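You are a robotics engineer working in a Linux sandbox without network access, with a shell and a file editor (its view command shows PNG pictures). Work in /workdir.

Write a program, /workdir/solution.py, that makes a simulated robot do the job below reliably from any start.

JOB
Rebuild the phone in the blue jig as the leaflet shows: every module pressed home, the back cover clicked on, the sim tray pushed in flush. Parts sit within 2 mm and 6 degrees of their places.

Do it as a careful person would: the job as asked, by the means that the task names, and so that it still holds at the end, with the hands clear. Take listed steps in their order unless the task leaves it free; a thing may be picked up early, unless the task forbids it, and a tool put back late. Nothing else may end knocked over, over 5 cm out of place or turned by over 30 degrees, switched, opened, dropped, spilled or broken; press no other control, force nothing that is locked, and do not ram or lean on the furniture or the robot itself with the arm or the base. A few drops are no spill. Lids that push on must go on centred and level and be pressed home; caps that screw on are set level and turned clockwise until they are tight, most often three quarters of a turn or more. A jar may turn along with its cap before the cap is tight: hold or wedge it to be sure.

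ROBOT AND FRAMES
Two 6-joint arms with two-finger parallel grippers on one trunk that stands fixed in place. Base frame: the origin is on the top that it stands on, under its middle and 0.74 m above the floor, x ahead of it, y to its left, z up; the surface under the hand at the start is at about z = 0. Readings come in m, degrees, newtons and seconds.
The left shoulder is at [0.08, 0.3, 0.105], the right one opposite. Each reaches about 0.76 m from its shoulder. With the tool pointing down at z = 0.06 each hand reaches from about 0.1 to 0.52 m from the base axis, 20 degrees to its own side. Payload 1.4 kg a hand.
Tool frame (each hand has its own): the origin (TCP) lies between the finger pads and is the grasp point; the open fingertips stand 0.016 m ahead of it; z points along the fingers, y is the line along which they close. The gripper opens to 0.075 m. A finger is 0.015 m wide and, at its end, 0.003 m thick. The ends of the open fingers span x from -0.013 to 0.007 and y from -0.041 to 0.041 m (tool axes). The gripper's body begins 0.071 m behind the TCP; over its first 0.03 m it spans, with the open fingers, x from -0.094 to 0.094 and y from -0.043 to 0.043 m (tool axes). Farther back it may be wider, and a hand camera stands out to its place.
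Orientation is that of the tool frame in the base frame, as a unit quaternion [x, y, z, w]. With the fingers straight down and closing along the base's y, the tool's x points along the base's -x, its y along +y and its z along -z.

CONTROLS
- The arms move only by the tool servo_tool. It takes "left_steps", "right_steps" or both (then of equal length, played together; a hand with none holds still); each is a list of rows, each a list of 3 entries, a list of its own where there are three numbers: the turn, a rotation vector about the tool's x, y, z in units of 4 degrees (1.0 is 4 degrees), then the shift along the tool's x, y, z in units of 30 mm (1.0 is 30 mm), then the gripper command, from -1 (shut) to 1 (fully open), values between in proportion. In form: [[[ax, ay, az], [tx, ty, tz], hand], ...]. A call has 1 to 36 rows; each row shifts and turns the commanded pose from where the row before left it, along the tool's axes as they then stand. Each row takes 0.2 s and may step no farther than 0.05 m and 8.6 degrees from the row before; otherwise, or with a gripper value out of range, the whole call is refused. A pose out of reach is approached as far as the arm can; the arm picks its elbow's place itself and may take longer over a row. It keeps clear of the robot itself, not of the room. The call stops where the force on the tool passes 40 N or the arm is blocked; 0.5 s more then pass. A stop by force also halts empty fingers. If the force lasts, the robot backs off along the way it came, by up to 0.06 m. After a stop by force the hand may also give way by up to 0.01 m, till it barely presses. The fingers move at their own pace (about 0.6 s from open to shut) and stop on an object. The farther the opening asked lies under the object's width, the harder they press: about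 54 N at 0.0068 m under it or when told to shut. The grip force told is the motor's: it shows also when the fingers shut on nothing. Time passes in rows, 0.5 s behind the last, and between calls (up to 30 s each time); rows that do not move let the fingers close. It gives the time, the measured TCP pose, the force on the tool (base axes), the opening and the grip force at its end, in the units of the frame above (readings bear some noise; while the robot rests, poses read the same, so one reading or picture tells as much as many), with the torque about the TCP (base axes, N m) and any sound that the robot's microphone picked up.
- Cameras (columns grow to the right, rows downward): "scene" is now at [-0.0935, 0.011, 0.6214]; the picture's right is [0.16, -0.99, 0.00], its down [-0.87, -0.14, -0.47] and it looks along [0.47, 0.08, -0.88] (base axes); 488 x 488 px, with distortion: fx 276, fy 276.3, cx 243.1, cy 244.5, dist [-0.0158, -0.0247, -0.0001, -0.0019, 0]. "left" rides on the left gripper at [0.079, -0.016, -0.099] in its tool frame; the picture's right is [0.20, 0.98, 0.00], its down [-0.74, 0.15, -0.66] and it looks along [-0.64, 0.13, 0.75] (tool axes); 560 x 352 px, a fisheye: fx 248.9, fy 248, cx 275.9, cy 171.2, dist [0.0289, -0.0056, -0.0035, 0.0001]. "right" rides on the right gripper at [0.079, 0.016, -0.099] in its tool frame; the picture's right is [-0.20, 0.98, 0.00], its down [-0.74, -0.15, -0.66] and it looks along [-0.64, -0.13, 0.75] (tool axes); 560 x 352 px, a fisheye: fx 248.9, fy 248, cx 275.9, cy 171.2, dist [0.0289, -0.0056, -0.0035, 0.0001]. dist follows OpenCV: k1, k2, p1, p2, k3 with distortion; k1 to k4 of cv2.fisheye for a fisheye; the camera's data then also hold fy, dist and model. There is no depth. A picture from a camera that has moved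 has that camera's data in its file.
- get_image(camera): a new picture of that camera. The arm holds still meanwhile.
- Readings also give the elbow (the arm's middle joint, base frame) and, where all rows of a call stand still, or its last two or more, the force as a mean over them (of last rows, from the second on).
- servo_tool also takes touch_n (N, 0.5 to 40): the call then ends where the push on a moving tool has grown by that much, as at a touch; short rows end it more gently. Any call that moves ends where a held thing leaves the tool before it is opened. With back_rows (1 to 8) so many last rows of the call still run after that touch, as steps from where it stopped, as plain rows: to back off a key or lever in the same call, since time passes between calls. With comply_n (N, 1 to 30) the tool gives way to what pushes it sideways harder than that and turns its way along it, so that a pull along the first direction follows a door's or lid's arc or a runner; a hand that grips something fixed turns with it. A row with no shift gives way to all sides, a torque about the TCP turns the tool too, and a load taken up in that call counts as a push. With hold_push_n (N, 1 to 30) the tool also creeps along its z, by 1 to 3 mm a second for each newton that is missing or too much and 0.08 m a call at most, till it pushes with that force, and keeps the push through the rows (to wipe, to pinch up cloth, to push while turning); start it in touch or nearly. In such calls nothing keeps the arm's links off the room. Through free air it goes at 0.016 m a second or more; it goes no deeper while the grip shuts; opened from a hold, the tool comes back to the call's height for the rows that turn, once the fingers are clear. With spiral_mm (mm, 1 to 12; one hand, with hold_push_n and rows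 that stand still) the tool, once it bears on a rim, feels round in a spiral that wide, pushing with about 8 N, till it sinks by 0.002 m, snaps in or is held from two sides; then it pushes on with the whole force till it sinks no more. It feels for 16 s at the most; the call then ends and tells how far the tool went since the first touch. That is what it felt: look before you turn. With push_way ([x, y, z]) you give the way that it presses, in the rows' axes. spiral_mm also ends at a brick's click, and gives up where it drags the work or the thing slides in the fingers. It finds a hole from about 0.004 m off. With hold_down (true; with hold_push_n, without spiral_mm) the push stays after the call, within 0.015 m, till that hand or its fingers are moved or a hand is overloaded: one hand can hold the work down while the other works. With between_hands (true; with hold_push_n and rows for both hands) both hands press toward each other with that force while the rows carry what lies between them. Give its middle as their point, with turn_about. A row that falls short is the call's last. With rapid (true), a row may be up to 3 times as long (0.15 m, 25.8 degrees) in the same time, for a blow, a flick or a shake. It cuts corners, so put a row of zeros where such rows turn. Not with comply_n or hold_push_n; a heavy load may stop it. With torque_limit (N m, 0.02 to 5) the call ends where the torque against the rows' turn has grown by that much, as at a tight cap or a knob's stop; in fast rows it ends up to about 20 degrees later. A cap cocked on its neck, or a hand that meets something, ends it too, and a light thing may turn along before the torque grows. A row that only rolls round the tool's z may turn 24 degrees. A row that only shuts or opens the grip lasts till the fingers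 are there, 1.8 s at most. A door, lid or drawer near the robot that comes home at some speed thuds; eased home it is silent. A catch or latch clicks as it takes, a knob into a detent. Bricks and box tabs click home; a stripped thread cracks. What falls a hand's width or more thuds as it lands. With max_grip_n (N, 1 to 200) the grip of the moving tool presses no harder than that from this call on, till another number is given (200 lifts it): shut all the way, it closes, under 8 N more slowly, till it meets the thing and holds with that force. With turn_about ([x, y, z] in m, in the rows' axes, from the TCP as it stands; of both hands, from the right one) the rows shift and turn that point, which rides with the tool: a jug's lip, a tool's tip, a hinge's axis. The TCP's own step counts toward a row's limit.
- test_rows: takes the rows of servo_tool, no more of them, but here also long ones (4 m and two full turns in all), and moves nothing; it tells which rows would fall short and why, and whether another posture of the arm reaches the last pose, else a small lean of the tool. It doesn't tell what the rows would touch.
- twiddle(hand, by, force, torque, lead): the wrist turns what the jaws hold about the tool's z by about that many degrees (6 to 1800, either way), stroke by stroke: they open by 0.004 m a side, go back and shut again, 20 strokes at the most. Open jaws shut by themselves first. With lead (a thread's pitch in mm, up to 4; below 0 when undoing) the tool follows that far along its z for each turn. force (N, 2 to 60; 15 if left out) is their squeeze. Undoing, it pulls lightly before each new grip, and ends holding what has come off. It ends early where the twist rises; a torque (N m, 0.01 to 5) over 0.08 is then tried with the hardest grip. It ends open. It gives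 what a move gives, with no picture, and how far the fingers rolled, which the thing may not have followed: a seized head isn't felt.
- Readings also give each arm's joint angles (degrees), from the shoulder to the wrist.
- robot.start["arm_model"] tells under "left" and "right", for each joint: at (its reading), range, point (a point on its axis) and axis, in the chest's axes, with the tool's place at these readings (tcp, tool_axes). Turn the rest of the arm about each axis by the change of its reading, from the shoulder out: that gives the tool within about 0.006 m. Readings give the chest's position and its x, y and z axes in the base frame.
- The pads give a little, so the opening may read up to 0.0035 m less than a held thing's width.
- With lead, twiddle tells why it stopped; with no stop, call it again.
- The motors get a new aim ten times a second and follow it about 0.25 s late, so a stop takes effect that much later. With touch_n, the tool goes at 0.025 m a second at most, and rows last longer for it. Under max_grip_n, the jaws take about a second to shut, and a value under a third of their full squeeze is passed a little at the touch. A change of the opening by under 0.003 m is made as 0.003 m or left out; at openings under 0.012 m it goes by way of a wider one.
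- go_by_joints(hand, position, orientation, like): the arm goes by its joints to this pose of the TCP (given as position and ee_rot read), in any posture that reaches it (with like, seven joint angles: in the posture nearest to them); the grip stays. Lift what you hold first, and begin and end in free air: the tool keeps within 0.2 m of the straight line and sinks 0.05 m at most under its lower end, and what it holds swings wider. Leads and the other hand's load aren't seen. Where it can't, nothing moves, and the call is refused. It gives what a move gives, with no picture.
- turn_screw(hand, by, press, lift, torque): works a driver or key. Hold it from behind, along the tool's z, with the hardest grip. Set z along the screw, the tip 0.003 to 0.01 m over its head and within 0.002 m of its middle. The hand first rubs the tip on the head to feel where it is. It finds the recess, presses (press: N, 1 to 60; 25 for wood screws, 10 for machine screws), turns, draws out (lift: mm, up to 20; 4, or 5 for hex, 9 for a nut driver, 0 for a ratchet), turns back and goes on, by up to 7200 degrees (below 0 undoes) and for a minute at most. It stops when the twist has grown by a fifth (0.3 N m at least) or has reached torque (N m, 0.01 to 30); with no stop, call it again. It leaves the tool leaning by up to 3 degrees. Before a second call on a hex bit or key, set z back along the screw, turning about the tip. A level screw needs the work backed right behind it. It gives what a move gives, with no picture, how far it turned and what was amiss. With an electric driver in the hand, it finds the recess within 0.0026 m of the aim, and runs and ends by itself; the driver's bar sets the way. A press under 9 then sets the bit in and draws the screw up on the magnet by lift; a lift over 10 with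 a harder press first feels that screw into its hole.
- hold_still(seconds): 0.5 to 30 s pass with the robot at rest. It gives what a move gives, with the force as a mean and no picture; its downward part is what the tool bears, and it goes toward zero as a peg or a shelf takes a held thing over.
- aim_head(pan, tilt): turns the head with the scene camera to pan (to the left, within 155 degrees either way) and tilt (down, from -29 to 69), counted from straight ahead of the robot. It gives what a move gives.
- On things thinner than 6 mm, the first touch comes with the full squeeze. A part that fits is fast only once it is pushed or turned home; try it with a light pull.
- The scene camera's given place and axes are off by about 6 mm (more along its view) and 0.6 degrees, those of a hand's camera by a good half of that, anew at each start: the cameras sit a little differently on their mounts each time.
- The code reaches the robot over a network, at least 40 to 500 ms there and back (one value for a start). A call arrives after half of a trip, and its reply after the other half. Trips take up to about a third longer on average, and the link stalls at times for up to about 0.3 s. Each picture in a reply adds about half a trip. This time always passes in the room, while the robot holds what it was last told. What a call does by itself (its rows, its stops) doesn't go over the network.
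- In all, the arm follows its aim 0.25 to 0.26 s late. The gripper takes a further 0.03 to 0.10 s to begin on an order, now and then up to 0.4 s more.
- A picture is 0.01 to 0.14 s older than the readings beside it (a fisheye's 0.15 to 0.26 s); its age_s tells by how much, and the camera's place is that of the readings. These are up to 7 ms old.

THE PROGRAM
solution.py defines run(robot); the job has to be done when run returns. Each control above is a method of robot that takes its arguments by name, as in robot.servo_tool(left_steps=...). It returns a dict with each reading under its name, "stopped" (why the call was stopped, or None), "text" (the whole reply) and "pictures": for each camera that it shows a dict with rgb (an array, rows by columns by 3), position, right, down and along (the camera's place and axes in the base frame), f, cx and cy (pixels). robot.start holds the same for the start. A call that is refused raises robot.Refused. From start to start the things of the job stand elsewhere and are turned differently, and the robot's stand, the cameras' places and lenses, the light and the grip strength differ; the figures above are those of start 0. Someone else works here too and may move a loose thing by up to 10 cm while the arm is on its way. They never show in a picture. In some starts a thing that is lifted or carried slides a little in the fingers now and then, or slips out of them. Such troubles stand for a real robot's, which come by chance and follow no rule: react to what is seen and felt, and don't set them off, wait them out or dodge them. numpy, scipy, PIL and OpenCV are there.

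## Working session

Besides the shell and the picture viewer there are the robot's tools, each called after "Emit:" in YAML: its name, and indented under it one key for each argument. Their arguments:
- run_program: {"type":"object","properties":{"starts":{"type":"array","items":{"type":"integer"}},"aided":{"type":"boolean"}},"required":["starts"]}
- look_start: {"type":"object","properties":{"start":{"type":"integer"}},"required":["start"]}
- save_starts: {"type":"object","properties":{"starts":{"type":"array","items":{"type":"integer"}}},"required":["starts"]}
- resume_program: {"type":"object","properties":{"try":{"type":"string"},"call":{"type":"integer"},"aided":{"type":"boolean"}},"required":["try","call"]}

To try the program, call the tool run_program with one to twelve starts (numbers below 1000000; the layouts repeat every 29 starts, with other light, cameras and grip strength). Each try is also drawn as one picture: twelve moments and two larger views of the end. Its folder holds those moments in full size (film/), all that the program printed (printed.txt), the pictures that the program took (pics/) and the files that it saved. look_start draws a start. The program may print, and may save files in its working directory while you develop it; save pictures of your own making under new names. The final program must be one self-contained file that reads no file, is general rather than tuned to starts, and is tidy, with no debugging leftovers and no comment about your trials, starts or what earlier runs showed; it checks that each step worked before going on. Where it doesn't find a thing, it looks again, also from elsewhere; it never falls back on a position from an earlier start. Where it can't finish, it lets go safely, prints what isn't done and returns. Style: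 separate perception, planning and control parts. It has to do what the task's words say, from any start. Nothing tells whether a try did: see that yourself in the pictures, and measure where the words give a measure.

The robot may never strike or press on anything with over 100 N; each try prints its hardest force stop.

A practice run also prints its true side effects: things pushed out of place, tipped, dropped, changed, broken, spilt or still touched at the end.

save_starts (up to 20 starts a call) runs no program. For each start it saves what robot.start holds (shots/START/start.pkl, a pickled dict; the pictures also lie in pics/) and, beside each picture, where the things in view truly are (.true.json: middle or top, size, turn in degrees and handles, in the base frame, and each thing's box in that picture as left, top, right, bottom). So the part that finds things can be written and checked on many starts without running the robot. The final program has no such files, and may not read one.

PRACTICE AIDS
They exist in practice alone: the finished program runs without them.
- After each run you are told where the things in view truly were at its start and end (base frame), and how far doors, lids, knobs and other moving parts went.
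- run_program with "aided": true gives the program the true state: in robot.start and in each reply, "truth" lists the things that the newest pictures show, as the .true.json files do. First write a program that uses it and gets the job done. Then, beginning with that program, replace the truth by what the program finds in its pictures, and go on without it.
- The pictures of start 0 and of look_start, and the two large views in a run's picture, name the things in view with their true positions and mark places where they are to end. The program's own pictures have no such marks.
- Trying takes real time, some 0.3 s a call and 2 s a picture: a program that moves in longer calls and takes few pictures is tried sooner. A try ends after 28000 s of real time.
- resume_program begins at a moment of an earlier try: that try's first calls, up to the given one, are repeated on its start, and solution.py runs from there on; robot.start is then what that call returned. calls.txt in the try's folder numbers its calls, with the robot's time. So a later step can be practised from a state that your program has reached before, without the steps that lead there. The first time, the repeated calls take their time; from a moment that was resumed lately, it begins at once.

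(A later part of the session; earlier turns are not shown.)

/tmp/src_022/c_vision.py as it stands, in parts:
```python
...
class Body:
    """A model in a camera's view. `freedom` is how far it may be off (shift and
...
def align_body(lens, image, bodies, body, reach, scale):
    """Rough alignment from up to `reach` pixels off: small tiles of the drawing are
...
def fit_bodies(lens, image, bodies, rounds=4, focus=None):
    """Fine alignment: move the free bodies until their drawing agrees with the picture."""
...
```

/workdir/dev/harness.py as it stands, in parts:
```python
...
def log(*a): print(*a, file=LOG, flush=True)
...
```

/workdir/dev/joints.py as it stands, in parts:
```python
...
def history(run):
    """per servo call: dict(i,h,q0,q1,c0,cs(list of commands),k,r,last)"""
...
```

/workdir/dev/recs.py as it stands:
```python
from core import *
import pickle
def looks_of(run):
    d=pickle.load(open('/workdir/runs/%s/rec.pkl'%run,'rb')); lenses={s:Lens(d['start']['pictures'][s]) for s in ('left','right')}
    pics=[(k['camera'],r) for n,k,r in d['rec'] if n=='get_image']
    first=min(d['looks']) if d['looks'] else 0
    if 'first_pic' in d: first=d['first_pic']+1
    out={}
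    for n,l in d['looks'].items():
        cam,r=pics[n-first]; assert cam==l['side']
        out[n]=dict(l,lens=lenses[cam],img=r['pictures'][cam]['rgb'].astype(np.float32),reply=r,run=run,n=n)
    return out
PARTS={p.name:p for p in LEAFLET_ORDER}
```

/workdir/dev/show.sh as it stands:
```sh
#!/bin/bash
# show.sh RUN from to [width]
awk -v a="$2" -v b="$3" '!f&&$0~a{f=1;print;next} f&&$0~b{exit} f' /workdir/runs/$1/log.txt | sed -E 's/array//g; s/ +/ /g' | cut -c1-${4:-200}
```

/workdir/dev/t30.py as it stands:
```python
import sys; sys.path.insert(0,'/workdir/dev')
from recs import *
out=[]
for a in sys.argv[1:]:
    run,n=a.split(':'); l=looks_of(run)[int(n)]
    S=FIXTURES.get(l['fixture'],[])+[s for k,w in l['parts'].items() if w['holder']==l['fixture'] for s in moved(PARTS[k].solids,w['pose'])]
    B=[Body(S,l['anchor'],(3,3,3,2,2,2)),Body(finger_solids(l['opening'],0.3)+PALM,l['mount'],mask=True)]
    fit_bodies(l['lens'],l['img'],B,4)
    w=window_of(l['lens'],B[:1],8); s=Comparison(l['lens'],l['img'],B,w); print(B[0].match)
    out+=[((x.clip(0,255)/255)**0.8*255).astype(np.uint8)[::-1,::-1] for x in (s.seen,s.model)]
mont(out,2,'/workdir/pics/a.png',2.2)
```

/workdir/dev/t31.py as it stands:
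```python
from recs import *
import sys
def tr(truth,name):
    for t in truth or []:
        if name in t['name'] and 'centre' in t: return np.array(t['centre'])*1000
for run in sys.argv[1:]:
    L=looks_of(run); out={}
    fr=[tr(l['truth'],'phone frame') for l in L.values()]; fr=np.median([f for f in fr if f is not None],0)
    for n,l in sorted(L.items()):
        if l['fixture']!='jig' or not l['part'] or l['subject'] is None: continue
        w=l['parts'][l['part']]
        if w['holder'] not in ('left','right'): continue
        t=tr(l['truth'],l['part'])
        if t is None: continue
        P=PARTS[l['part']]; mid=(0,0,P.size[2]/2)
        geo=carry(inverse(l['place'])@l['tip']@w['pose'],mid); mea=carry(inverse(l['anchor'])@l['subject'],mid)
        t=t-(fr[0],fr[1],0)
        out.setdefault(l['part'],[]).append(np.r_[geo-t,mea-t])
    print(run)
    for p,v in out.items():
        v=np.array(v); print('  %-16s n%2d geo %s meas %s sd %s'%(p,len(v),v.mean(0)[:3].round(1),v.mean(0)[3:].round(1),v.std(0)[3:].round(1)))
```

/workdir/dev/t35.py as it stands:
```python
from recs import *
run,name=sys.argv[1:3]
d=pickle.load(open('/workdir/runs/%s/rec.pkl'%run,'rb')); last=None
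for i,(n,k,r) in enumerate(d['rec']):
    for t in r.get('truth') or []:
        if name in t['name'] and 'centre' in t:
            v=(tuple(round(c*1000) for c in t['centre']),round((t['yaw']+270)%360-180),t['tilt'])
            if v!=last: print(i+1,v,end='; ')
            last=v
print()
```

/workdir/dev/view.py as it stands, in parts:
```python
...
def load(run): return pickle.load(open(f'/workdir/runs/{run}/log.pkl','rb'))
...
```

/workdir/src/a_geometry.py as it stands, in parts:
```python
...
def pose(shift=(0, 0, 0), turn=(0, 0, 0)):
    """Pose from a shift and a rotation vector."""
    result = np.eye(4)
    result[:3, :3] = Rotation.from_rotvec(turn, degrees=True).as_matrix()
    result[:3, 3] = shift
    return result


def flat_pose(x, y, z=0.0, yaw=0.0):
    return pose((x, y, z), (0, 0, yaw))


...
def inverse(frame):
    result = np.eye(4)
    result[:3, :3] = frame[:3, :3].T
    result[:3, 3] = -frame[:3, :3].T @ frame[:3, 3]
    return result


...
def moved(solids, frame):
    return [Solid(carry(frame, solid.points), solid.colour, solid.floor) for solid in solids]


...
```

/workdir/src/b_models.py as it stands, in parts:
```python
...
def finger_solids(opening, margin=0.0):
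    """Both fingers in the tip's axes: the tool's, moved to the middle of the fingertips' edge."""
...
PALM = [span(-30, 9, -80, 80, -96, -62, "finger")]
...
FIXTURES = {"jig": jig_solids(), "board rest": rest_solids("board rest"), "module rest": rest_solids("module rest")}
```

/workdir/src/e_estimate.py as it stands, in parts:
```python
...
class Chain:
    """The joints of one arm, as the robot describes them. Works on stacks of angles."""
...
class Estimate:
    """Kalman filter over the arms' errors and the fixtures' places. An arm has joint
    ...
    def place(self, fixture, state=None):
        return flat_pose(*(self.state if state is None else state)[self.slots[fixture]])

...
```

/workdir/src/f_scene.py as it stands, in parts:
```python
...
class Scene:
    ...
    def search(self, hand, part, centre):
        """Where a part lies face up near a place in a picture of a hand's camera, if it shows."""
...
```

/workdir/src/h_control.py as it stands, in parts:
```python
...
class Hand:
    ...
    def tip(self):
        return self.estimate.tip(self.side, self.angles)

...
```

```bash
cd /workdir && cat > dev/t44.py <<'EOF'
from joints import *
H={r:history(r) for r in ('022_start2','022_start5','022_start8','022_start9','024_start30','024_start39','024_start43','024_start36')}
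pickle.dump({r:[{k:v for k,v in e.items() if k not in ('r','last','ch')}|dict(op0=e['last'][e['h']+'_opening']*1000,op1=e['r'][e['h']+'_opening']*1000,p0=np.array(e['last'][e['h']+'_position'])*1000,p1=np.array(e['r'][e['h']+'_position'])*1000,dt=e['r']['clock']-e['last'].get('clock',0),F=e['r'][e['h']+'_force'],stopped=e['r']['stopped']) for e in h] for r,h in H.items()},open('/tmp/hist.pkl','wb'))
for tag in ('022','024'):
    E=[e for r in H if r.startswith(tag) for e in H[r]]
    for name,sel in (('close',lambda e:'max_grip_n' in e['k']),('open',lambda e:e['rows']<=2 and abs(e['c1']-e['c0']).max()<(1e-3 if tag=='024' else 0.8) and e['r'][e['h']+'_opening']-e['last'][e['h']+'_opening']>0.003 and e['last'][e['h']+'_opening']>0.003),('open air',lambda e:e['rows']<=2 and abs(e['c1']-e['c0']).max()<(1e-3 if tag=='024' else 0.8) and e['r'][e['h']+'_opening']>0.003 and e['last'][e['h']+'_opening']<0.003)):
        S=[e for e in E if sel(e)]
        D=np.array([(np.array(e['r'][e['h']+'_position'])-e['last'][e['h']+'_position'])*1000 for e in S])
        print(tag,name,len(S),'mean',D.mean(0),'sd',D.std(0))
        for j in range(4):
            x=np.array([(e['c1']-e['q0'])[j] for e in S]); y=np.array([(e['q1']-e['q0'])[j] for e in S]); A=np.c_[x,np.ones(len(x))]; c=np.linalg.lstsq(A,y,rcond=None)[0]
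            print('   j',j+1,'slack sd %.2f slope %.2f icpt %.2f resid %.2f'%(x.std(),*c,(y-A@c).std()))
EOF
cd dev; OMP_NUM_THREADS=1 python t44.py
```

```text
022 close 53 mean [-0.   -0.12  0.11] sd [0.62 0.56 0.47]
   j 1 slack sd 0.14 slope 0.49 icpt 0.03 resid 0.13
   j 2 slack sd 0.17 slope 0.37 icpt 0.01 resid 0.14
   j 3 slack sd 0.24 slope 0.43 icpt 0.02 resid 0.18
   j 4 slack sd 0.20 slope 0.59 icpt -0.02 resid 0.14
022 open 49 mean [-0.    0.01  0.32] sd [0.62 0.62 0.46]
   j 1 slack sd 0.10 slope 0.80 icpt 0.03 resid 0.07
   j 2 slack sd 0.16 slope 0.06 icpt -0.03 resid 0.12
   j 3 slack sd 0.24 slope 0.20 icpt -0.00 resid 0.20
   j 4 slack sd 0.17 slope 0.09 icpt 0.03 resid 0.19
022 open air 48 mean [ 0.07 -0.05  0.45] sd [0.61 0.62 0.59]
   j 1 slack sd 0.12 slope 0.58 icpt 0.01 resid 0.08
   j 2 slack sd 0.17 slope 0.29 icpt -0.04 resid 0.13
   j 3 slack sd 0.25 slope 0.27 icpt -0.01 resid 0.22
   j 4 slack sd 0.18 slope 0.36 icpt -0.01 resid 0.17
024 close 57 mean [-0.18  0.03 -0.46] sd [0.53 0.38 1.06]
   j 1 slack sd 0.21 slope 0.21 icpt -0.02 resid 0.08
   j 2 slack sd 0.35 slope 0.36 icpt 0.06 resid 0.15
   j 3 slack sd 0.41 slope 0.30 icpt -0.01 resid 0.25
   j 4 slack sd 0.33 slope 0.35 icpt 0.05 resid 0.23
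024 open 53 mean [ 0.07 -0.06 -0.07] sd [0.38 0.4  0.72]
   j 1 slack sd 0.25 slope 0.11 icpt -0.02 resid 0.08
   j 2 slack sd 0.40 slope 0.14 icpt 0.02 resid 0.11
   j 3 slack sd 0.55 slope 0.13 icpt 0.00 resid 0.21
   j 4 slack sd 0.51 slope 0.25 icpt -0.00 resid 0.20
024 open air 54 mean [ 0.16 -0.01  0.67] sd [0.46 0.36 0.79]
   j 1 slack sd 0.21 slope 0.11 icpt -0.00 resid 0.08
   j 2 slack sd 0.38 slope 0.12 icpt -0.05 resid 0.13
   j 3 slack sd 0.60 slope 0.14 icpt -0.03 resid 0.20
   j 4 slack sd 0.58 slope 0.12 icpt 0.04 resid 0.19
```

```bash
cd /workdir && dev/show.sh 024_start39 "recover earpiece" "press earpiece" 170 | grep -vE "picture|^afar|rows 2 t" | head -90
```

```text
== @191 recover earpiece wall 450
== @191 survey wall 450
 #192 servo left rows 14 t=231.7 F=[0.9, -0.2, 0.1] op=14.3 gf=0.0 
== @193 find earpiece wall 460
 #194 test every row is in reach
 #195 servo left rows 15 t=238.6 F=[-0.9, 1.2, -0.2] op=75.1 gf=0.0 
search [(0.94, 0.64, ([309., 74., 28.]), -3, 9), (0.94, 0.64, ([309., 74., 28.]), 177, 9)]
== @196 fetch earpiece wall 473
== @196 choose earpiece wall 473
 #197 test every row is in reach
== @197 pick earpiece left yaw 0 pitch 0 cost 0.0 wall 476
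 #198 servo left rows 14 t=246.0 F=[-3.5, 2.2, -0.8] op=27.3 gf=0.1 
L51 jig m0.89 s1.1 jump [-0.2 0.1 0.1] tip [-13.4 55. 53.1] | m0.97 e0.79 px726 rel [ 2.6 -0.1 2.1 0.9 -8.1 -2.9] TRUE [304. 74. 29.] -2 tilt 9
L52 jig m0.89 s2.7 jump [0.1 0.9 0.1] tip [-13.6 55.5 38.2] | m0.96 e0.82 px739 rel [ 2.1 -0.2 2.4 0.3 -7.6 -2.4] TRUE [304. 74. 29.] -2 tilt 9
 #202 servo left rows 3 t=250.4 F=[-0.3, -0.2, 0.3] op=18.4 gf=0.0 
L53 jig m0.88 s1.0 jump [-0.1 -0.1 -0.1] tip [-15. 54.7 30.7] | m0.95 e0.81 px745 rel [ 2.2 -0.4 2.3 -2.3 -7.9 -3.5] TRUE [304. 74. 29.] -2 tilt 9
 #206 servo left rows 3 t=254.9 F=[0.8, -1.3, 1.1] op=18.4 gf=0.1 
 #207 servo left rows 4 {'max_grip_n': 15.0} t=256.9 F=[-0.2, -0.7, 0.0] op=8.9 gf=30.2 
held off [-0.04 0. 0. 0. 0.04 0. ]
 #208 servo left rows 4 t=258.0 F=[2.0, -1.7, -0.2] op=0.0 gf=21.7 NOTE ['stopped in row 2 (left hand): the held thing left the tool; the commanded pose is now the measur
TROUBLE earpiece the left hand did not get through: stopped in row 2 (left hand): the held thing left the tool; the commanded pose is now the measured one
== @208 recover earpiece wall 504
 #209 servo left rows 4 {'max_grip_n': 15.0} t=259.4 F=[0.2, 1.0, -0.5] op=0.0 gf=21.3 
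 #210 servo left rows 1 t=260.7 F=[0.8, 0.2, -0.1] op=14.0 gf=0.1 
== @210 survey wall 509
 #211 servo left rows 3 t=261.9 F=[0.0, -0.6, -1.1] op=14.0 gf=0.0 
 #212 servo left rows 13 t=265.2 F=[0.8, 0.1, 0.2] op=14.0 gf=0.1 
== @213 find earpiece wall 518
 #214 test every row is in reach
 #215 servo left rows 15 t=271.9 F=[1.0, -2.3, 1.0] op=74.8 gf=0.0 
search [(0.93, 0.71, ([309., 75., 28.]), 179, 6), (0.93, 0.71, ([309., 75., 28.]), -1, 6)]
== @216 fetch earpiece wall 529
== @216 choose earpiece wall 529
 #217 test every row is in reach
== @217 pick earpiece left yaw -90 pitch -10 cost 23.2 wall 532
 #218 servo left rows 27 t=281.8 F=[0.2, -0.2, -0.4] op=27.0 gf=0.0 
L56 jig m0.88 s1.8 jump [1. 0.5 0.3] tip [-13.9 59. 53.3] | m0.95 e0.87 px811 rel [ 3.6 -1. 3.2 13.1 -6.7 -178.7] TRUE [304. 75. 29.] 1 tilt 9
 #220 servo left rows 3 t=283.9 F=[2.4, 0.0, 0.3] op=27.0 gf=0.0 
L57 jig m0.87 s3.2 jump [ 0.8 1.1 -0.3] tip [-14.2 56. 39.4] | m0.94 e0.88 px867 rel [ 3.4 -0.4 1.6 13.9 -6.1 -178.8] TRUE [304. 75. 29.] 1 tilt 9
 #222 servo left rows 3 t=285.5 F=[1.4, 0.4, 0.1] op=27.0 gf=0.1 NOTE ['left hand out of reach, approached as far as the arm can: row 1 (row 1: joint 6 at its end (1 is a
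TROUBLE earpiece the left hand did not get through: out of reach
== @222 recover earpiece wall 549
== @222 survey wall 549
 #223 servo left rows 3 t=286.8 F=[-0.6, 0.0, -0.4] op=27.0 gf=0.0 
 #224 servo left rows 15 t=290.5 F=[-1.6, -1.7, -2.9] op=27.0 gf=0.1 
== @225 find earpiece wall 559
 #226 test every row is in reach
 #227 servo left rows 15 t=297.2 F=[-0.1, 0.1, 0.9] op=74.5 gf=0.0 
search [(0.94, 0.67, ([309., 74., 28.]), -1, 7), (0.94, 0.67, ([309., 74., 28.]), 179, 7)]
== @228 fetch earpiece wall 570
== @228 choose earpiece wall 570
 #229 test every row is in reach
== @229 pick earpiece left yaw 0 pitch 0 cost 0.0 wall 572
 #230 servo left rows 14 t=304.7 F=[-4.0, 2.7, -0.8] op=20.5 gf=0.2 
L60 jig m0.91 s1.5 jump [0.3 0.4 0. ] tip [-16.5 58.1 51.8] | m0.97 e0.72 px665 rel [ 2.1 -0. 2.9 -0.8 -7.4 1. ] TRUE [304. 75. 29.] 1 tilt 9
 #232 servo left rows 3 t=307.0 F=[1.1, -1.2, -0.3] op=20.5 gf=0.1 
L61 jig m0.89 s2.1 jump [-0.7 -0.1 -0.2] tip [-16.1 54.7 39.1] | m0.95 e0.85 px771 rel [ 2.5 0.1 1.9 -0.2 -8. 0.3] TRUE [304. 75. 29.] 1 tilt 9
 #234 servo left rows 3 t=309.2 F=[-0.4, 0.5, 0.7] op=20.5 gf=0.1 
L62 jig m0.88 s0.6 jump [-0. 0.2 -0.1] tip [-15.2 55. 29.9] | m0.95 e0.86 px810 rel [ 1.9 -0.3 2.4 -2.5 -7.8 0.3] TRUE [304. 75. 29.] 1 tilt 9
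 #240 servo left rows 4 {'max_grip_n': 15.0} t=316.7 F=[-0.7, 0.2, -0.5] op=9.5 gf=9.0 
held off [-0.72 0. -0.51 -0. -0.09 0. ]
 #241 servo left rows 4 t=318.2 F=[1.3, -1.0, 0.0] op=9.5 gf=9.1 
== @241 lay_in earpiece wall 603
 #242 servo left rows 5 t=319.8 F=[-0.4, 0.5, 1.7] op=9.5 gf=9.5 
L63 jig m0.92 s2.9 jump [-0.2 -0.3 0.5] tip [-16.3 54.9 48.2] | m0.92 e0.71 px349 rel [ 1. -0.1 19.9 0.4 -1.1 0.3] TRUE [303. 75. 47.] 0 tilt 2
drift [-1.48 0.07 -0.21] [ 0. -0.58 0.06]
L64 jig m0.91 s0.9 jump [-0.1 0.1 -0.2] tip [-16.2 55.8 36.6] | m0.91 e0.72 px345 rel [ 1.4 0.8 7.9 0.3 -1.3 0.2] TRUE [303. 76. 35.] 0 tilt 2
drift [-1.68 0.03 -0.12] [ 0. -1.39 -0. ]
L65 jig m0.91 s0.5 jump [ 0. 0. -0.] tip [-16.2 55.8 36.5] | m0.91 e0.72 px345 rel [ 1.3 0.9 7.9 0.3 -1.3 0.2] TRUE [303. 76. 35.] 0 tilt 2
drift [-1.67 0.03 -0.13] [ 0. -1.33 -0. ]
ADOPT
L66 jig m0.92 s1.6 jump [ 0.4 -0.2 -0.1] tip [-16.7 54.8 36.5] | m0.90 e0.67 px345 rel [ 0.7 -0.1 7.9 0.3 0.6 0.1] TRUE [302. 75. 35.] 0 tilt 2
drift [ 0.12 0.03 -0.13] [-0.02 0.49 0.09]
drop 3.5241459839501474 hover 7.800000000000001
L67 jig m0.91 s3.3 jump [-0.1 0. 0.8] tip [-17.4 54.9 32.4] | m0.90 e0.46 px290 rel [-0.1 -0. 4. -0.1 0.3 -0.2] TRUE [302. 75. 30.] 0 tilt 2
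drift [ 0.1 0.02 -0.12] [-0.01 0.33 0.06]
release [ 0.06 -0.05 0.26]
 #253 servo left rows 1 t=330.2 F=[-0.4, -0.5, -1.0] op=14.3 gf=0.0 
 #254 servo left rows 4 t=331.7 F=[-0.8, 0.1, -0.7] op=14.3 gf=0.1 
L68 jig m0.92 s3.5 jump [-0. -0.5 -0.8] tip [-17.8 54.9 43.2] | m0.96 e0.88 px551 rel [-0.3 0.5 0.1 -0.4 0.3 -0.3] TRUE [302. 76. 28.] 0 tilt 0
```

```bash
cd /workdir && for r in 39 43 36; do echo "== $r"; grep -B12 -A3 "^ADOPT" runs/024_start$r/log.txt | grep -E "^(L|drift|ADOPT|held|--)" | sed -E 's/ +/ /g; s/jump \[[^]]*\]//' | cut -c1-170; done | tail -42; cd dev; python t31.py 024_start30 024_start43
```

```text
== 39
L63 jig m0.92 s2.9  tip [-16.3 54.9 48.2] | m0.92 e0.71 px349 rel [ 1. -0.1 19.9 0.4 -1.1 0.3] TRUE [303. 75. 47.] 0 tilt 2
drift [-1.48 0.07 -0.21] [ 0. -0.58 0.06]
L64 jig m0.91 s0.9  tip [-16.2 55.8 36.6] | m0.91 e0.72 px345 rel [ 1.4 0.8 7.9 0.3 -1.3 0.2] TRUE [303. 76. 35.] 0 tilt 2
drift [-1.68 0.03 -0.12] [ 0. -1.39 -0. ]
L65 jig m0.91 s0.5  tip [-16.2 55.8 36.5] | m0.91 e0.72 px345 rel [ 1.3 0.9 7.9 0.3 -1.3 0.2] TRUE [303. 76. 35.] 0 tilt 2
drift [-1.67 0.03 -0.13] [ 0. -1.33 -0. ]
ADOPT
L66 jig m0.92 s1.6  tip [-16.7 54.8 36.5] | m0.90 e0.67 px345 rel [ 0.7 -0.1 7.9 0.3 0.6 0.1] TRUE [302. 75. 35.] 0 tilt 2
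--
held off [-1.19 -0. 0.81 -0. -0.14 -0. ]
L75 jig m0.90 s2.0  tip [ 3.2 52.9 48.5] | m0.80 e0.51 px380 rel [-0.3 -2.2 22. -0.4 5.5 -0.5] TRUE [320. 72. 52.] 0 tilt 0
drift [ 0.39 -0.01 -0.06] [-0.01 5.69 0.04]
L76 jig m0.90 s0.6  tip [ 3.2 52.9 48.5] | m0.83 e0.49 px382 rel [-0.2 -2.2 21.9 -0.4 5.2 -0.4] TRUE [320. 72. 51.] 0 tilt 0
drift [ 0.27 -0.02 -0.03] [-0.01 5.43 0.01]
ADOPT
--
L154 jig m0.66 s0.3  tip [-59.7 29.8 26.1] | m0.78 e0.85 px459 rel [-33.9 0.6 2.1 0.5 -0.3 0.1] TRUE [270. 49. 28.] 0 tilt 2
drift [-1.58 -0.03 0.23] [-0.08 -0.41 0.01]
L155 jig m0.65 s0.4  tip [-59.4 29. 27.7] | m0.90 e0.83 px477 rel [-33. -0.1 3.8 -0.1 -2.5 -0. ] TRUE [271. 48. 29.] 0 tilt 2
drift [-2.17 -0.04 0.4 ] [-0.05 -2.4 0.04]
L156 jig m0.65 s0.2  tip [-59.4 29. 27.7] | m0.90 e0.84 px477 rel [-33.1 -0.1 3.8 -0.1 -2.4 -0. ] TRUE [271. 48. 29.] 0 tilt 2
drift [-2.1 -0.04 0.33] [-0.06 -2.34 0.02]
ADOPT
== 43
held off [-0.61 -0. 0.57 0. -0.01 0. ]
L130 jig m0.80 s3.8  tip [-70.9 30.4 24.7] | m0.89 e0.81 px448 rel [-44.6 1.2 0.3 -0.1 -0.4 -0.1] TRUE [259. -50. 25.] -2 tilt 1
drift [-1.86 -0.12 1.62] [-0.15 -1.33 0.21]
L131 jig m0.79 s4.7  tip [-71.4 30.4 24.8] | m0.90 e0.83 px447 rel [-45.3 1.2 0.2 -0.2 -0.1 -0.2] TRUE [259. -50. 25.] -2 tilt 1
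drift [-1.87 -0.13 1.7 ] [-0.12 -1.09 0.15]
ADOPT
== 36
held off [-0.51 0. -0.96 0. 0.1 0. ]
L114 jig m0.88 s1.6  tip [ 22.9 -17.5 45.3] | m0.66 e0.34 px966 rel [ 0.7 2.7 17. 2.4 0.3 0.1] TRUE [341. 103. 48.] 0 tilt 1
drift [ 1.56 0.11 -1.42] [0.01 2.32 0.05]
L115 jig m0.88 s0.5  tip [ 22.9 -17.5 45.3] | m0.66 e0.34 px965 rel [ 0.7 2.5 17. 2.2 0.3 0.1] TRUE [341. 103. 48.] 0 tilt 1
drift [ 1.44 0.11 -1.41] [0.01 2.07 0.05]
ADOPT
024_start30
  port board       n 3 geo [-0.2  0.1  1.1] meas [-0.1  0.   1.2] sd [0.1 0.1 0.4]
  main board       n 3 geo [1.2 0.3 1. ] meas [1.4 0.4 0.2] sd [0.6 0.2 0.1]
  radio shield     n 3 geo [-0.   0.1  1.2] meas [0.2 0.  1.2] sd [0.7 0.2 0.4]
  shield plate     n 4 geo [-0.8  0.   0.7] meas [-0.3  0.   0.8] sd [0.3 0.3 0.3]
  earpiece         n 3 geo [0.2 0.6 0.1] meas [0.6 0.6 0.1] sd [0.1 0.2 0.2]
  small camera     n 4 geo [ 1.2  0.6 -0.9] meas [ 1.1  0.7 -0.8] sd [0.2 0.3 0.2]
  large camera     n 5 geo [-0.5  0.5 -0.4] meas [ 0.2  0.5 -0.5] sd [0.3 0.2 0.2]
  vibration motor  n 4 geo [-0.1 -0.1  0.2] meas [ 0.7 -0.   0.2] sd [0.3 0.2 0.3]
  loudspeaker      n 4 geo [-0.2 -0.6  0.5] meas [-0.1 -0.6  0.5] sd [0.4 0.1 0.3]
  battery          n 5 geo [ 0.7 -0.1 -0.3] meas [ 0.5 -0.1 -0. ] sd [0.3 0.5 0.6]
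  link strip       n 5 geo [ 0.7  0.7 -0.8] meas [ 0.7  0.6 -0.1] sd [0.2 0.3 0.3]
  back cover       n 4 geo [ 0.4 -0.2 -0.3] meas [-0.   0.2 -0.7] sd [0.3 0.4 0.6]
  sim tray         n 3 geo [-2.9  0.5  0.9] meas [-1.9  0.5  1.1] sd [0.3 0.6 0.3]
024_start43
  port board       n 5 geo [-1.  -0.4  0.8] meas [-0.3 -0.4  1.1] sd [0.3 0.2 0.3]
  main board       n 3 geo [-0.3  0.4  0.9] meas [-0.3  0.4  0.9] sd [0.3 0.1 0.3]
  radio shield     n 4 geo [0.2 0.3 0.9] meas [0.8 0.3 0.9] sd [0.4 0.3 0.3]
  shield plate     n 3 geo [-0.7  0.1  1.1] meas [-0.3  0.1  1.2] sd [0.3 0.2 0.3]
  earpiece         n 4 geo [-0.1  0.4 -0.8] meas [ 0.7  0.5 -0.5] sd [0.3 0.4 0.2]
  small camera     n 3 geo [ 0.7 -0.1  0.2] meas [ 0.6 -0.   0.4] sd [0.2 0.3 0.2]
  large camera     n 3 geo [ 0.  -0.2  0.5] meas [ 0.2 -0.2  0.6] sd [0.3 0.2 0.2]
  vibration motor  n 3 geo [ 1.5 -0.4  0.2] meas [ 1.  -0.4  0.2] sd [0.4 0.1 0.3]
  loudspeaker      n 4 geo [ 0.1 -0.7  0.8] meas [ 0.4 -0.8  0.9] sd [0.4 0.1 0.5]
  battery          n 4 geo [ 0.6  0.8 -0.1] meas [ 0.5  0.7 -0.1] sd [0.3 0.3 0.3]
  link strip       n 3 geo [ 0.5  0.6 -0.6] meas [ 0.5  0.2 -0.4] sd [0.2 0.5 0.2]
  back cover       n 4 geo [ 0.1 -1.2  0.6] meas [-0.3 -1.1  1.8] sd [0.3 1.  0.7]
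  sim tray         n 4 geo [-1.7  0.5  1.1] meas [-0.3  0.4  0.9] sd [0.7 0.2 0.4]
```

```bash
cd /workdir && dev/show.sh 024_start30 "push_flush" "retire" 170 | grep -vE "picture"; python dev/t35.py 024_start30 "sim tray" | tail -c 300; grep -h "^pushed" runs/024*/log.txt; python dev/t30.py 024_start36:142 024_start36:139
```

```text
== @572 push_flush sim tray wall 1319
 #573 test every row is in reach
 #574 servo left rows 4 t=729.9 F=[-0.6, -0.7, 1.5] op=0.0 gf=6.2 
 #575 servo left rows 2 t=731.0 F=[-1.8, -0.7, -0.1] op=0.0 gf=5.9 
 #576 servo left rows 2 t=732.1 F=[-0.7, -0.7, -0.2] op=0.0 gf=6.4 
 #577 servo left rows 2 t=733.2 F=[-0.4, 1.1, -0.9] op=0.0 gf=6.2 
 #578 servo left rows 2 t=734.3 F=[-0.3, -0.7, -0.1] op=0.0 gf=5.7 
L140 jig m0.72 s2.4 jump [ 0.3 0.9 -0.6] tip [-56.9 30.5 20.8]
 #580 servo left rows 2 t=736.0 F=[0.1, -0.2, -2.0] op=0.0 gf=6.2 
L141 jig m0.73 s1.7 jump [ 0. 0.3 -0.1] tip [-56.8 29.3 21.8]
 #582 servo left rows 4 t=738.0 F=[-0.5, 1.0, 0.9] op=0.0 gf=5.4 
 #583 servo left rows 5 t=739.7 F=[-1.8, 4.3, 0.6] op=0.0 gf=5.8 
 #584 servo left rows 5 t=741.4 F=[-0.1, 1.7, -0.5] op=0.0 gf=5.5 
 #585 servo left rows 5 t=743.1 F=[-4.7, 0.4, 2.1] op=0.0 gf=6.2 
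 #586 servo left rows 6 t=745.0 F=[-8.8, -0.2, 1.5] op=0.0 gf=6.1 
 #587 servo left rows 5 t=746.8 F=[-2.3, 0.6, 3.9] op=0.0 gf=5.3 
pushed [0.37 0.11 0.32] -0.37292718130040914
 #588 servo left rows 6 t=748.6 F=[1.7, -0.2, 0.0] op=0.0 gf=5.9 
 #589 servo left rows 1 t=750.0 F=[0.5, 0.8, 0.4] op=44.5 gf=0.1 
L142 jig m0.70 s1.1 jump [-0.4 0.1 -0.2] tip [-57. 29.8 21.7] | m0.79 e0.19 px293 rel [-5.8 -0.1 -0.1 0.1 -1.7 0.3] TRUE [302. 48. 25.] 0 tilt 0
RESULT sim tray (([302., 48., 25.]), 0.0, 0, ([25., 26.])) (([318., 20., 26.]), 0.0, 0, ([22., 30.]))
; 565 ((273, 49, 25), 0, 1); 566 ((277, 49, 26), 0, 1); 567 ((280, 49, 25), 0, 1); 568 ((283, 49, 26), 0, 1); 569 ((288, 49, 25), 0, 1); 570 ((288, 49, 25), 0, 2); 583 ((292, 48, 25), 1, 2); 584 ((298, 49, 25), 0, 1); 585 ((302, 48, 25), 0, 1); 586 ((303, 48, 25), 0, 0); 587 ((302, 48, 25), 0, 0); 
pushed [0.37 0.11 0.32] -0.37292718130040914
pushed [-0.09  0.99 -1.62] 0.0952497255147935
pushed [ 0.22  0.27 -2.96] -0.22237408560344965
pushed [ 0.67 -0.75 -0.35] -0.6479911753241211
0.5920262336730957
0.638994574546814
```

View /workdir/pics/a.png

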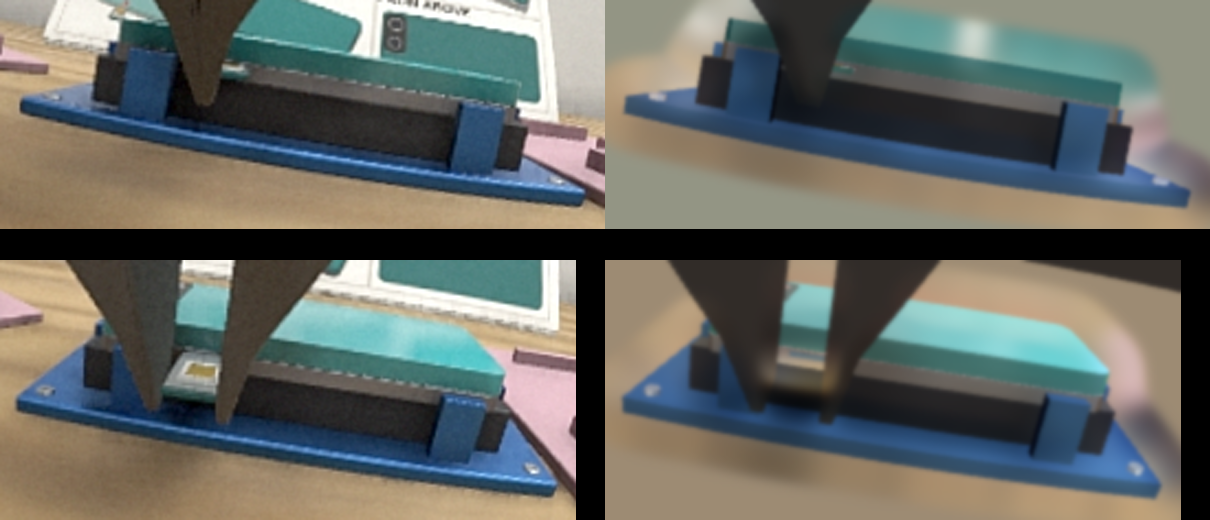

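```bash
cd /workdir && cat > dev/t45.py <<'EOF'
from joints import *
import re
for run in sys.argv[1:]:
    txt=open('/workdir/runs/%s/log.txt'%run).read(); c0=int(re.search(r'== @(\d+) push_flush',txt).group(1))
    S=pickle.load(open('/workdir/runs/%s/states.pkl'%run,'rb')); st=S['start']; ks=sorted(S['states']); s=S['states'][[k for k in ks if k>c0][0]]
    E=Estimate({h:Chain(st['arm_model'][h],st['chest position']) for h in ('left','right')}); E.state[:]=s['state']
    print(run)
    for e in history(run):
        if c0<e['i']<c0+22 and e['r'][e['h']+'_opening']<0.002:
            c=(inverse(E.place('jig'))@E.tip(e['h'],e['q1'])@pose((-6,0,0)))[:3,3]; tr={t['name']:t['centre'] for t in e['r']['truth'] if 'centre' in t}
            if c[0]>-50: print('  ',e['i'],c.round(1),e['r'][e['h']+'_force'],[round(1000*v) for v in tr.get('loaded sim tray',[])],[round(1000*v) for v in tr.get('open phone frame',[])])
EOF
cat > dev/t46.py <<'EOF'
from recs import *
rng=np.random.default_rng(1)
for run in sys.argv[1:]:
    L=looks_of(run); good=[];bad=[]
    for n in rng.permutation(list(L))[:70]:
        l=L[n]
        S=FIXTURES.get(l['fixture'],[])+[s for k,w in l['parts'].items() if w['holder']==l['fixture'] for s in moved(PARTS[k].solids,w['pose'])]
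        d=rng.uniform(12,100); a=rng.uniform(0,6.28)
        b=Body(S,l['anchor']@flat_pose(d*np.cos(a),d*np.sin(a),0,rng.normal()*8),(3,3,3,1,1,1),(inverse(l['place'])@l['tip'])[:3,3])
        B=[b,Body(finger_solids(l['opening'],0.3)+PALM,l['mount'],mask=True)]
        align_body(l['lens'],l['img'],B,b,6,1); fit_bodies(l['lens'],l['img'],B,5)
        bad.append((round(b.match,2),l['fixture'][:3],int(d)))
    print(run,sorted(bad)[::-1][:12])
EOF
cd dev; export OMP_NUM_THREADS=1; python t45.py 024_start30 024_start39 024_start43 024_start36 & python t46.py 024_start43 024_start36 > /tmp/o1; wait; cat /tmp/o1; grep -hE "^L[0-9]+ " ../runs/024*/log.txt | awk '{print $2,$3}' | sort | uniq -c | awk '$3<"m0.75"' | tr '\n' ';'
```

```text
024_start30
   582 [-46.6  29.9  26.2] [-0.5, 1.0, 0.9] [288, 49, 25] [318, 20, 26]
   583 [-41.2  29.3  26. ] [-1.8, 4.3, 0.6] [292, 48, 25] [318, 20, 26]
   584 [-34.6  29.7  27. ] [-0.1, 1.7, -0.5] [298, 49, 25] [318, 20, 26]
   585 [-30.2  29.3  26.5] [-4.7, 0.4, 2.1] [302, 48, 25] [318, 20, 26]
   586 [-29.   29.9  27.1] [-8.8, -0.2, 1.5] [303, 48, 25] [318, 20, 26]
   587 [-30.6  28.5  26.3] [-2.3, 0.6, 3.9] [302, 48, 25] [318, 20, 26]
024_start39
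   667 [-49.1  29.9  24.8] [-1.6, -0.7, 0.3] [285, 48, 25] [318, 20, 26]
   668 [-47.6  29.7  24.5] [-4.0, 1.8, 3.0] [285, 48, 25] [318, 20, 26]
   669 [-46.9  29.9  23.9] [-6.7, 2.3, 5.4] [286, 48, 25] [318, 20, 26]
   670 [-45.7  29.8  24. ] [-10.3, 2.0, 7.8] [287, 48, 25] [318, 20, 26]
   671 [-29.7  30.4  26.9] [-5.8, 0.7, 1.9] [304, 48, 25] [318, 20, 26]
   672 [-30.9  28.5  22.8] [-1.3, -0.3, 0.8] [304, 48, 25] [318, 20, 26]
024_start43
   549 [-47.4  28.9  28. ] [-0.2, -1.6, 0.0] [286, -51, 25] [318, -80, 26]
   550 [-44.7  29.8  27.1] [-3.5, 1.3, 2.3] [287, -51, 25] [318, -80, 26]
   551 [-39.2  28.5  27.5] [-2.0, -0.2, 1.9] [292, -51, 25] [318, -80, 26]
   552 [-30.6  28.8  25.2] [-1.5, -0.5, 0.7] [304, -51, 25] [318, -80, 26]
   553 [-28.5  31.6  25.1] [-8.1, 1.3, 2.4] [304, -51, 25] [318, -80, 26]
   554 [-31.3  27.4  25.1] [0.4, -1.3, 1.1] [304, -51, 25] [318, -80, 26]
024_start36
   619 [-47.5  29.5  24.9] [-0.7, 3.1, -1.7] [287, 149, 25] [318, 120, 26]
   620 [-42.   30.4  24.6] [-1.5, 1.4, 0.1] [292, 149, 25] [318, 120, 26]
   621 [-35.4  29.1  24.5] [-0.6, -0.3, -0.5] [299, 149, 25] [318, 120, 26]
   622 [-30.3  27.9  24.5] [-2.6, 0.4, 0.9] [304, 149, 25] [318, 120, 26]
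   623 [-29.6  28.5  26.2] [-4.4, -1.0, -0.7] [304, 149, 26] [318, 120, 26]
   624 [-30.4  29.4  24.4] [-1.8, 0.5, 3.0] [304, 149, 25] [318, 120, 26]
024_start43 [(0.58, 'jig', 18), (0.51, 'boa', 79), (0.51, 'boa', 14), (0.45, 'bac', 89), (0.44, 'boa', 49), (0.43, 'boa', 99), (0.41, 'jig', 99), (0.41, 'jig', 96), (0.41, 'boa', 55), (0.4, 'jig', 91), (0.4, 'boa', 64), (0.38, 'boa', 54)]
024_start36 [(0.46, 'jig', 13), (0.46, 'boa', 35), (0.41, 'mod', 23), (0.41, 'jig', 93), (0.41, 'boa', 13), (0.39, 'boa', 84), (0.37, 'jig', 60), (0.37, 'jig', 26), (0.36, 'mod', 39), (0.36, 'jig', 74), (0.35, 'mod', 15), (0.35, 'jig', 73)]
      1 jig m0.56;      1 jig m0.57;      1 jig m0.59;      2 jig m0.64;      8 jig m0.65;      7 jig m0.66;      2 jig m0.68;      1 jig m0.70;      2 jig m0.71;      6 jig m0.72;      5 jig m0.73;      1 mod m0.70;      5 mod m0.72;
```

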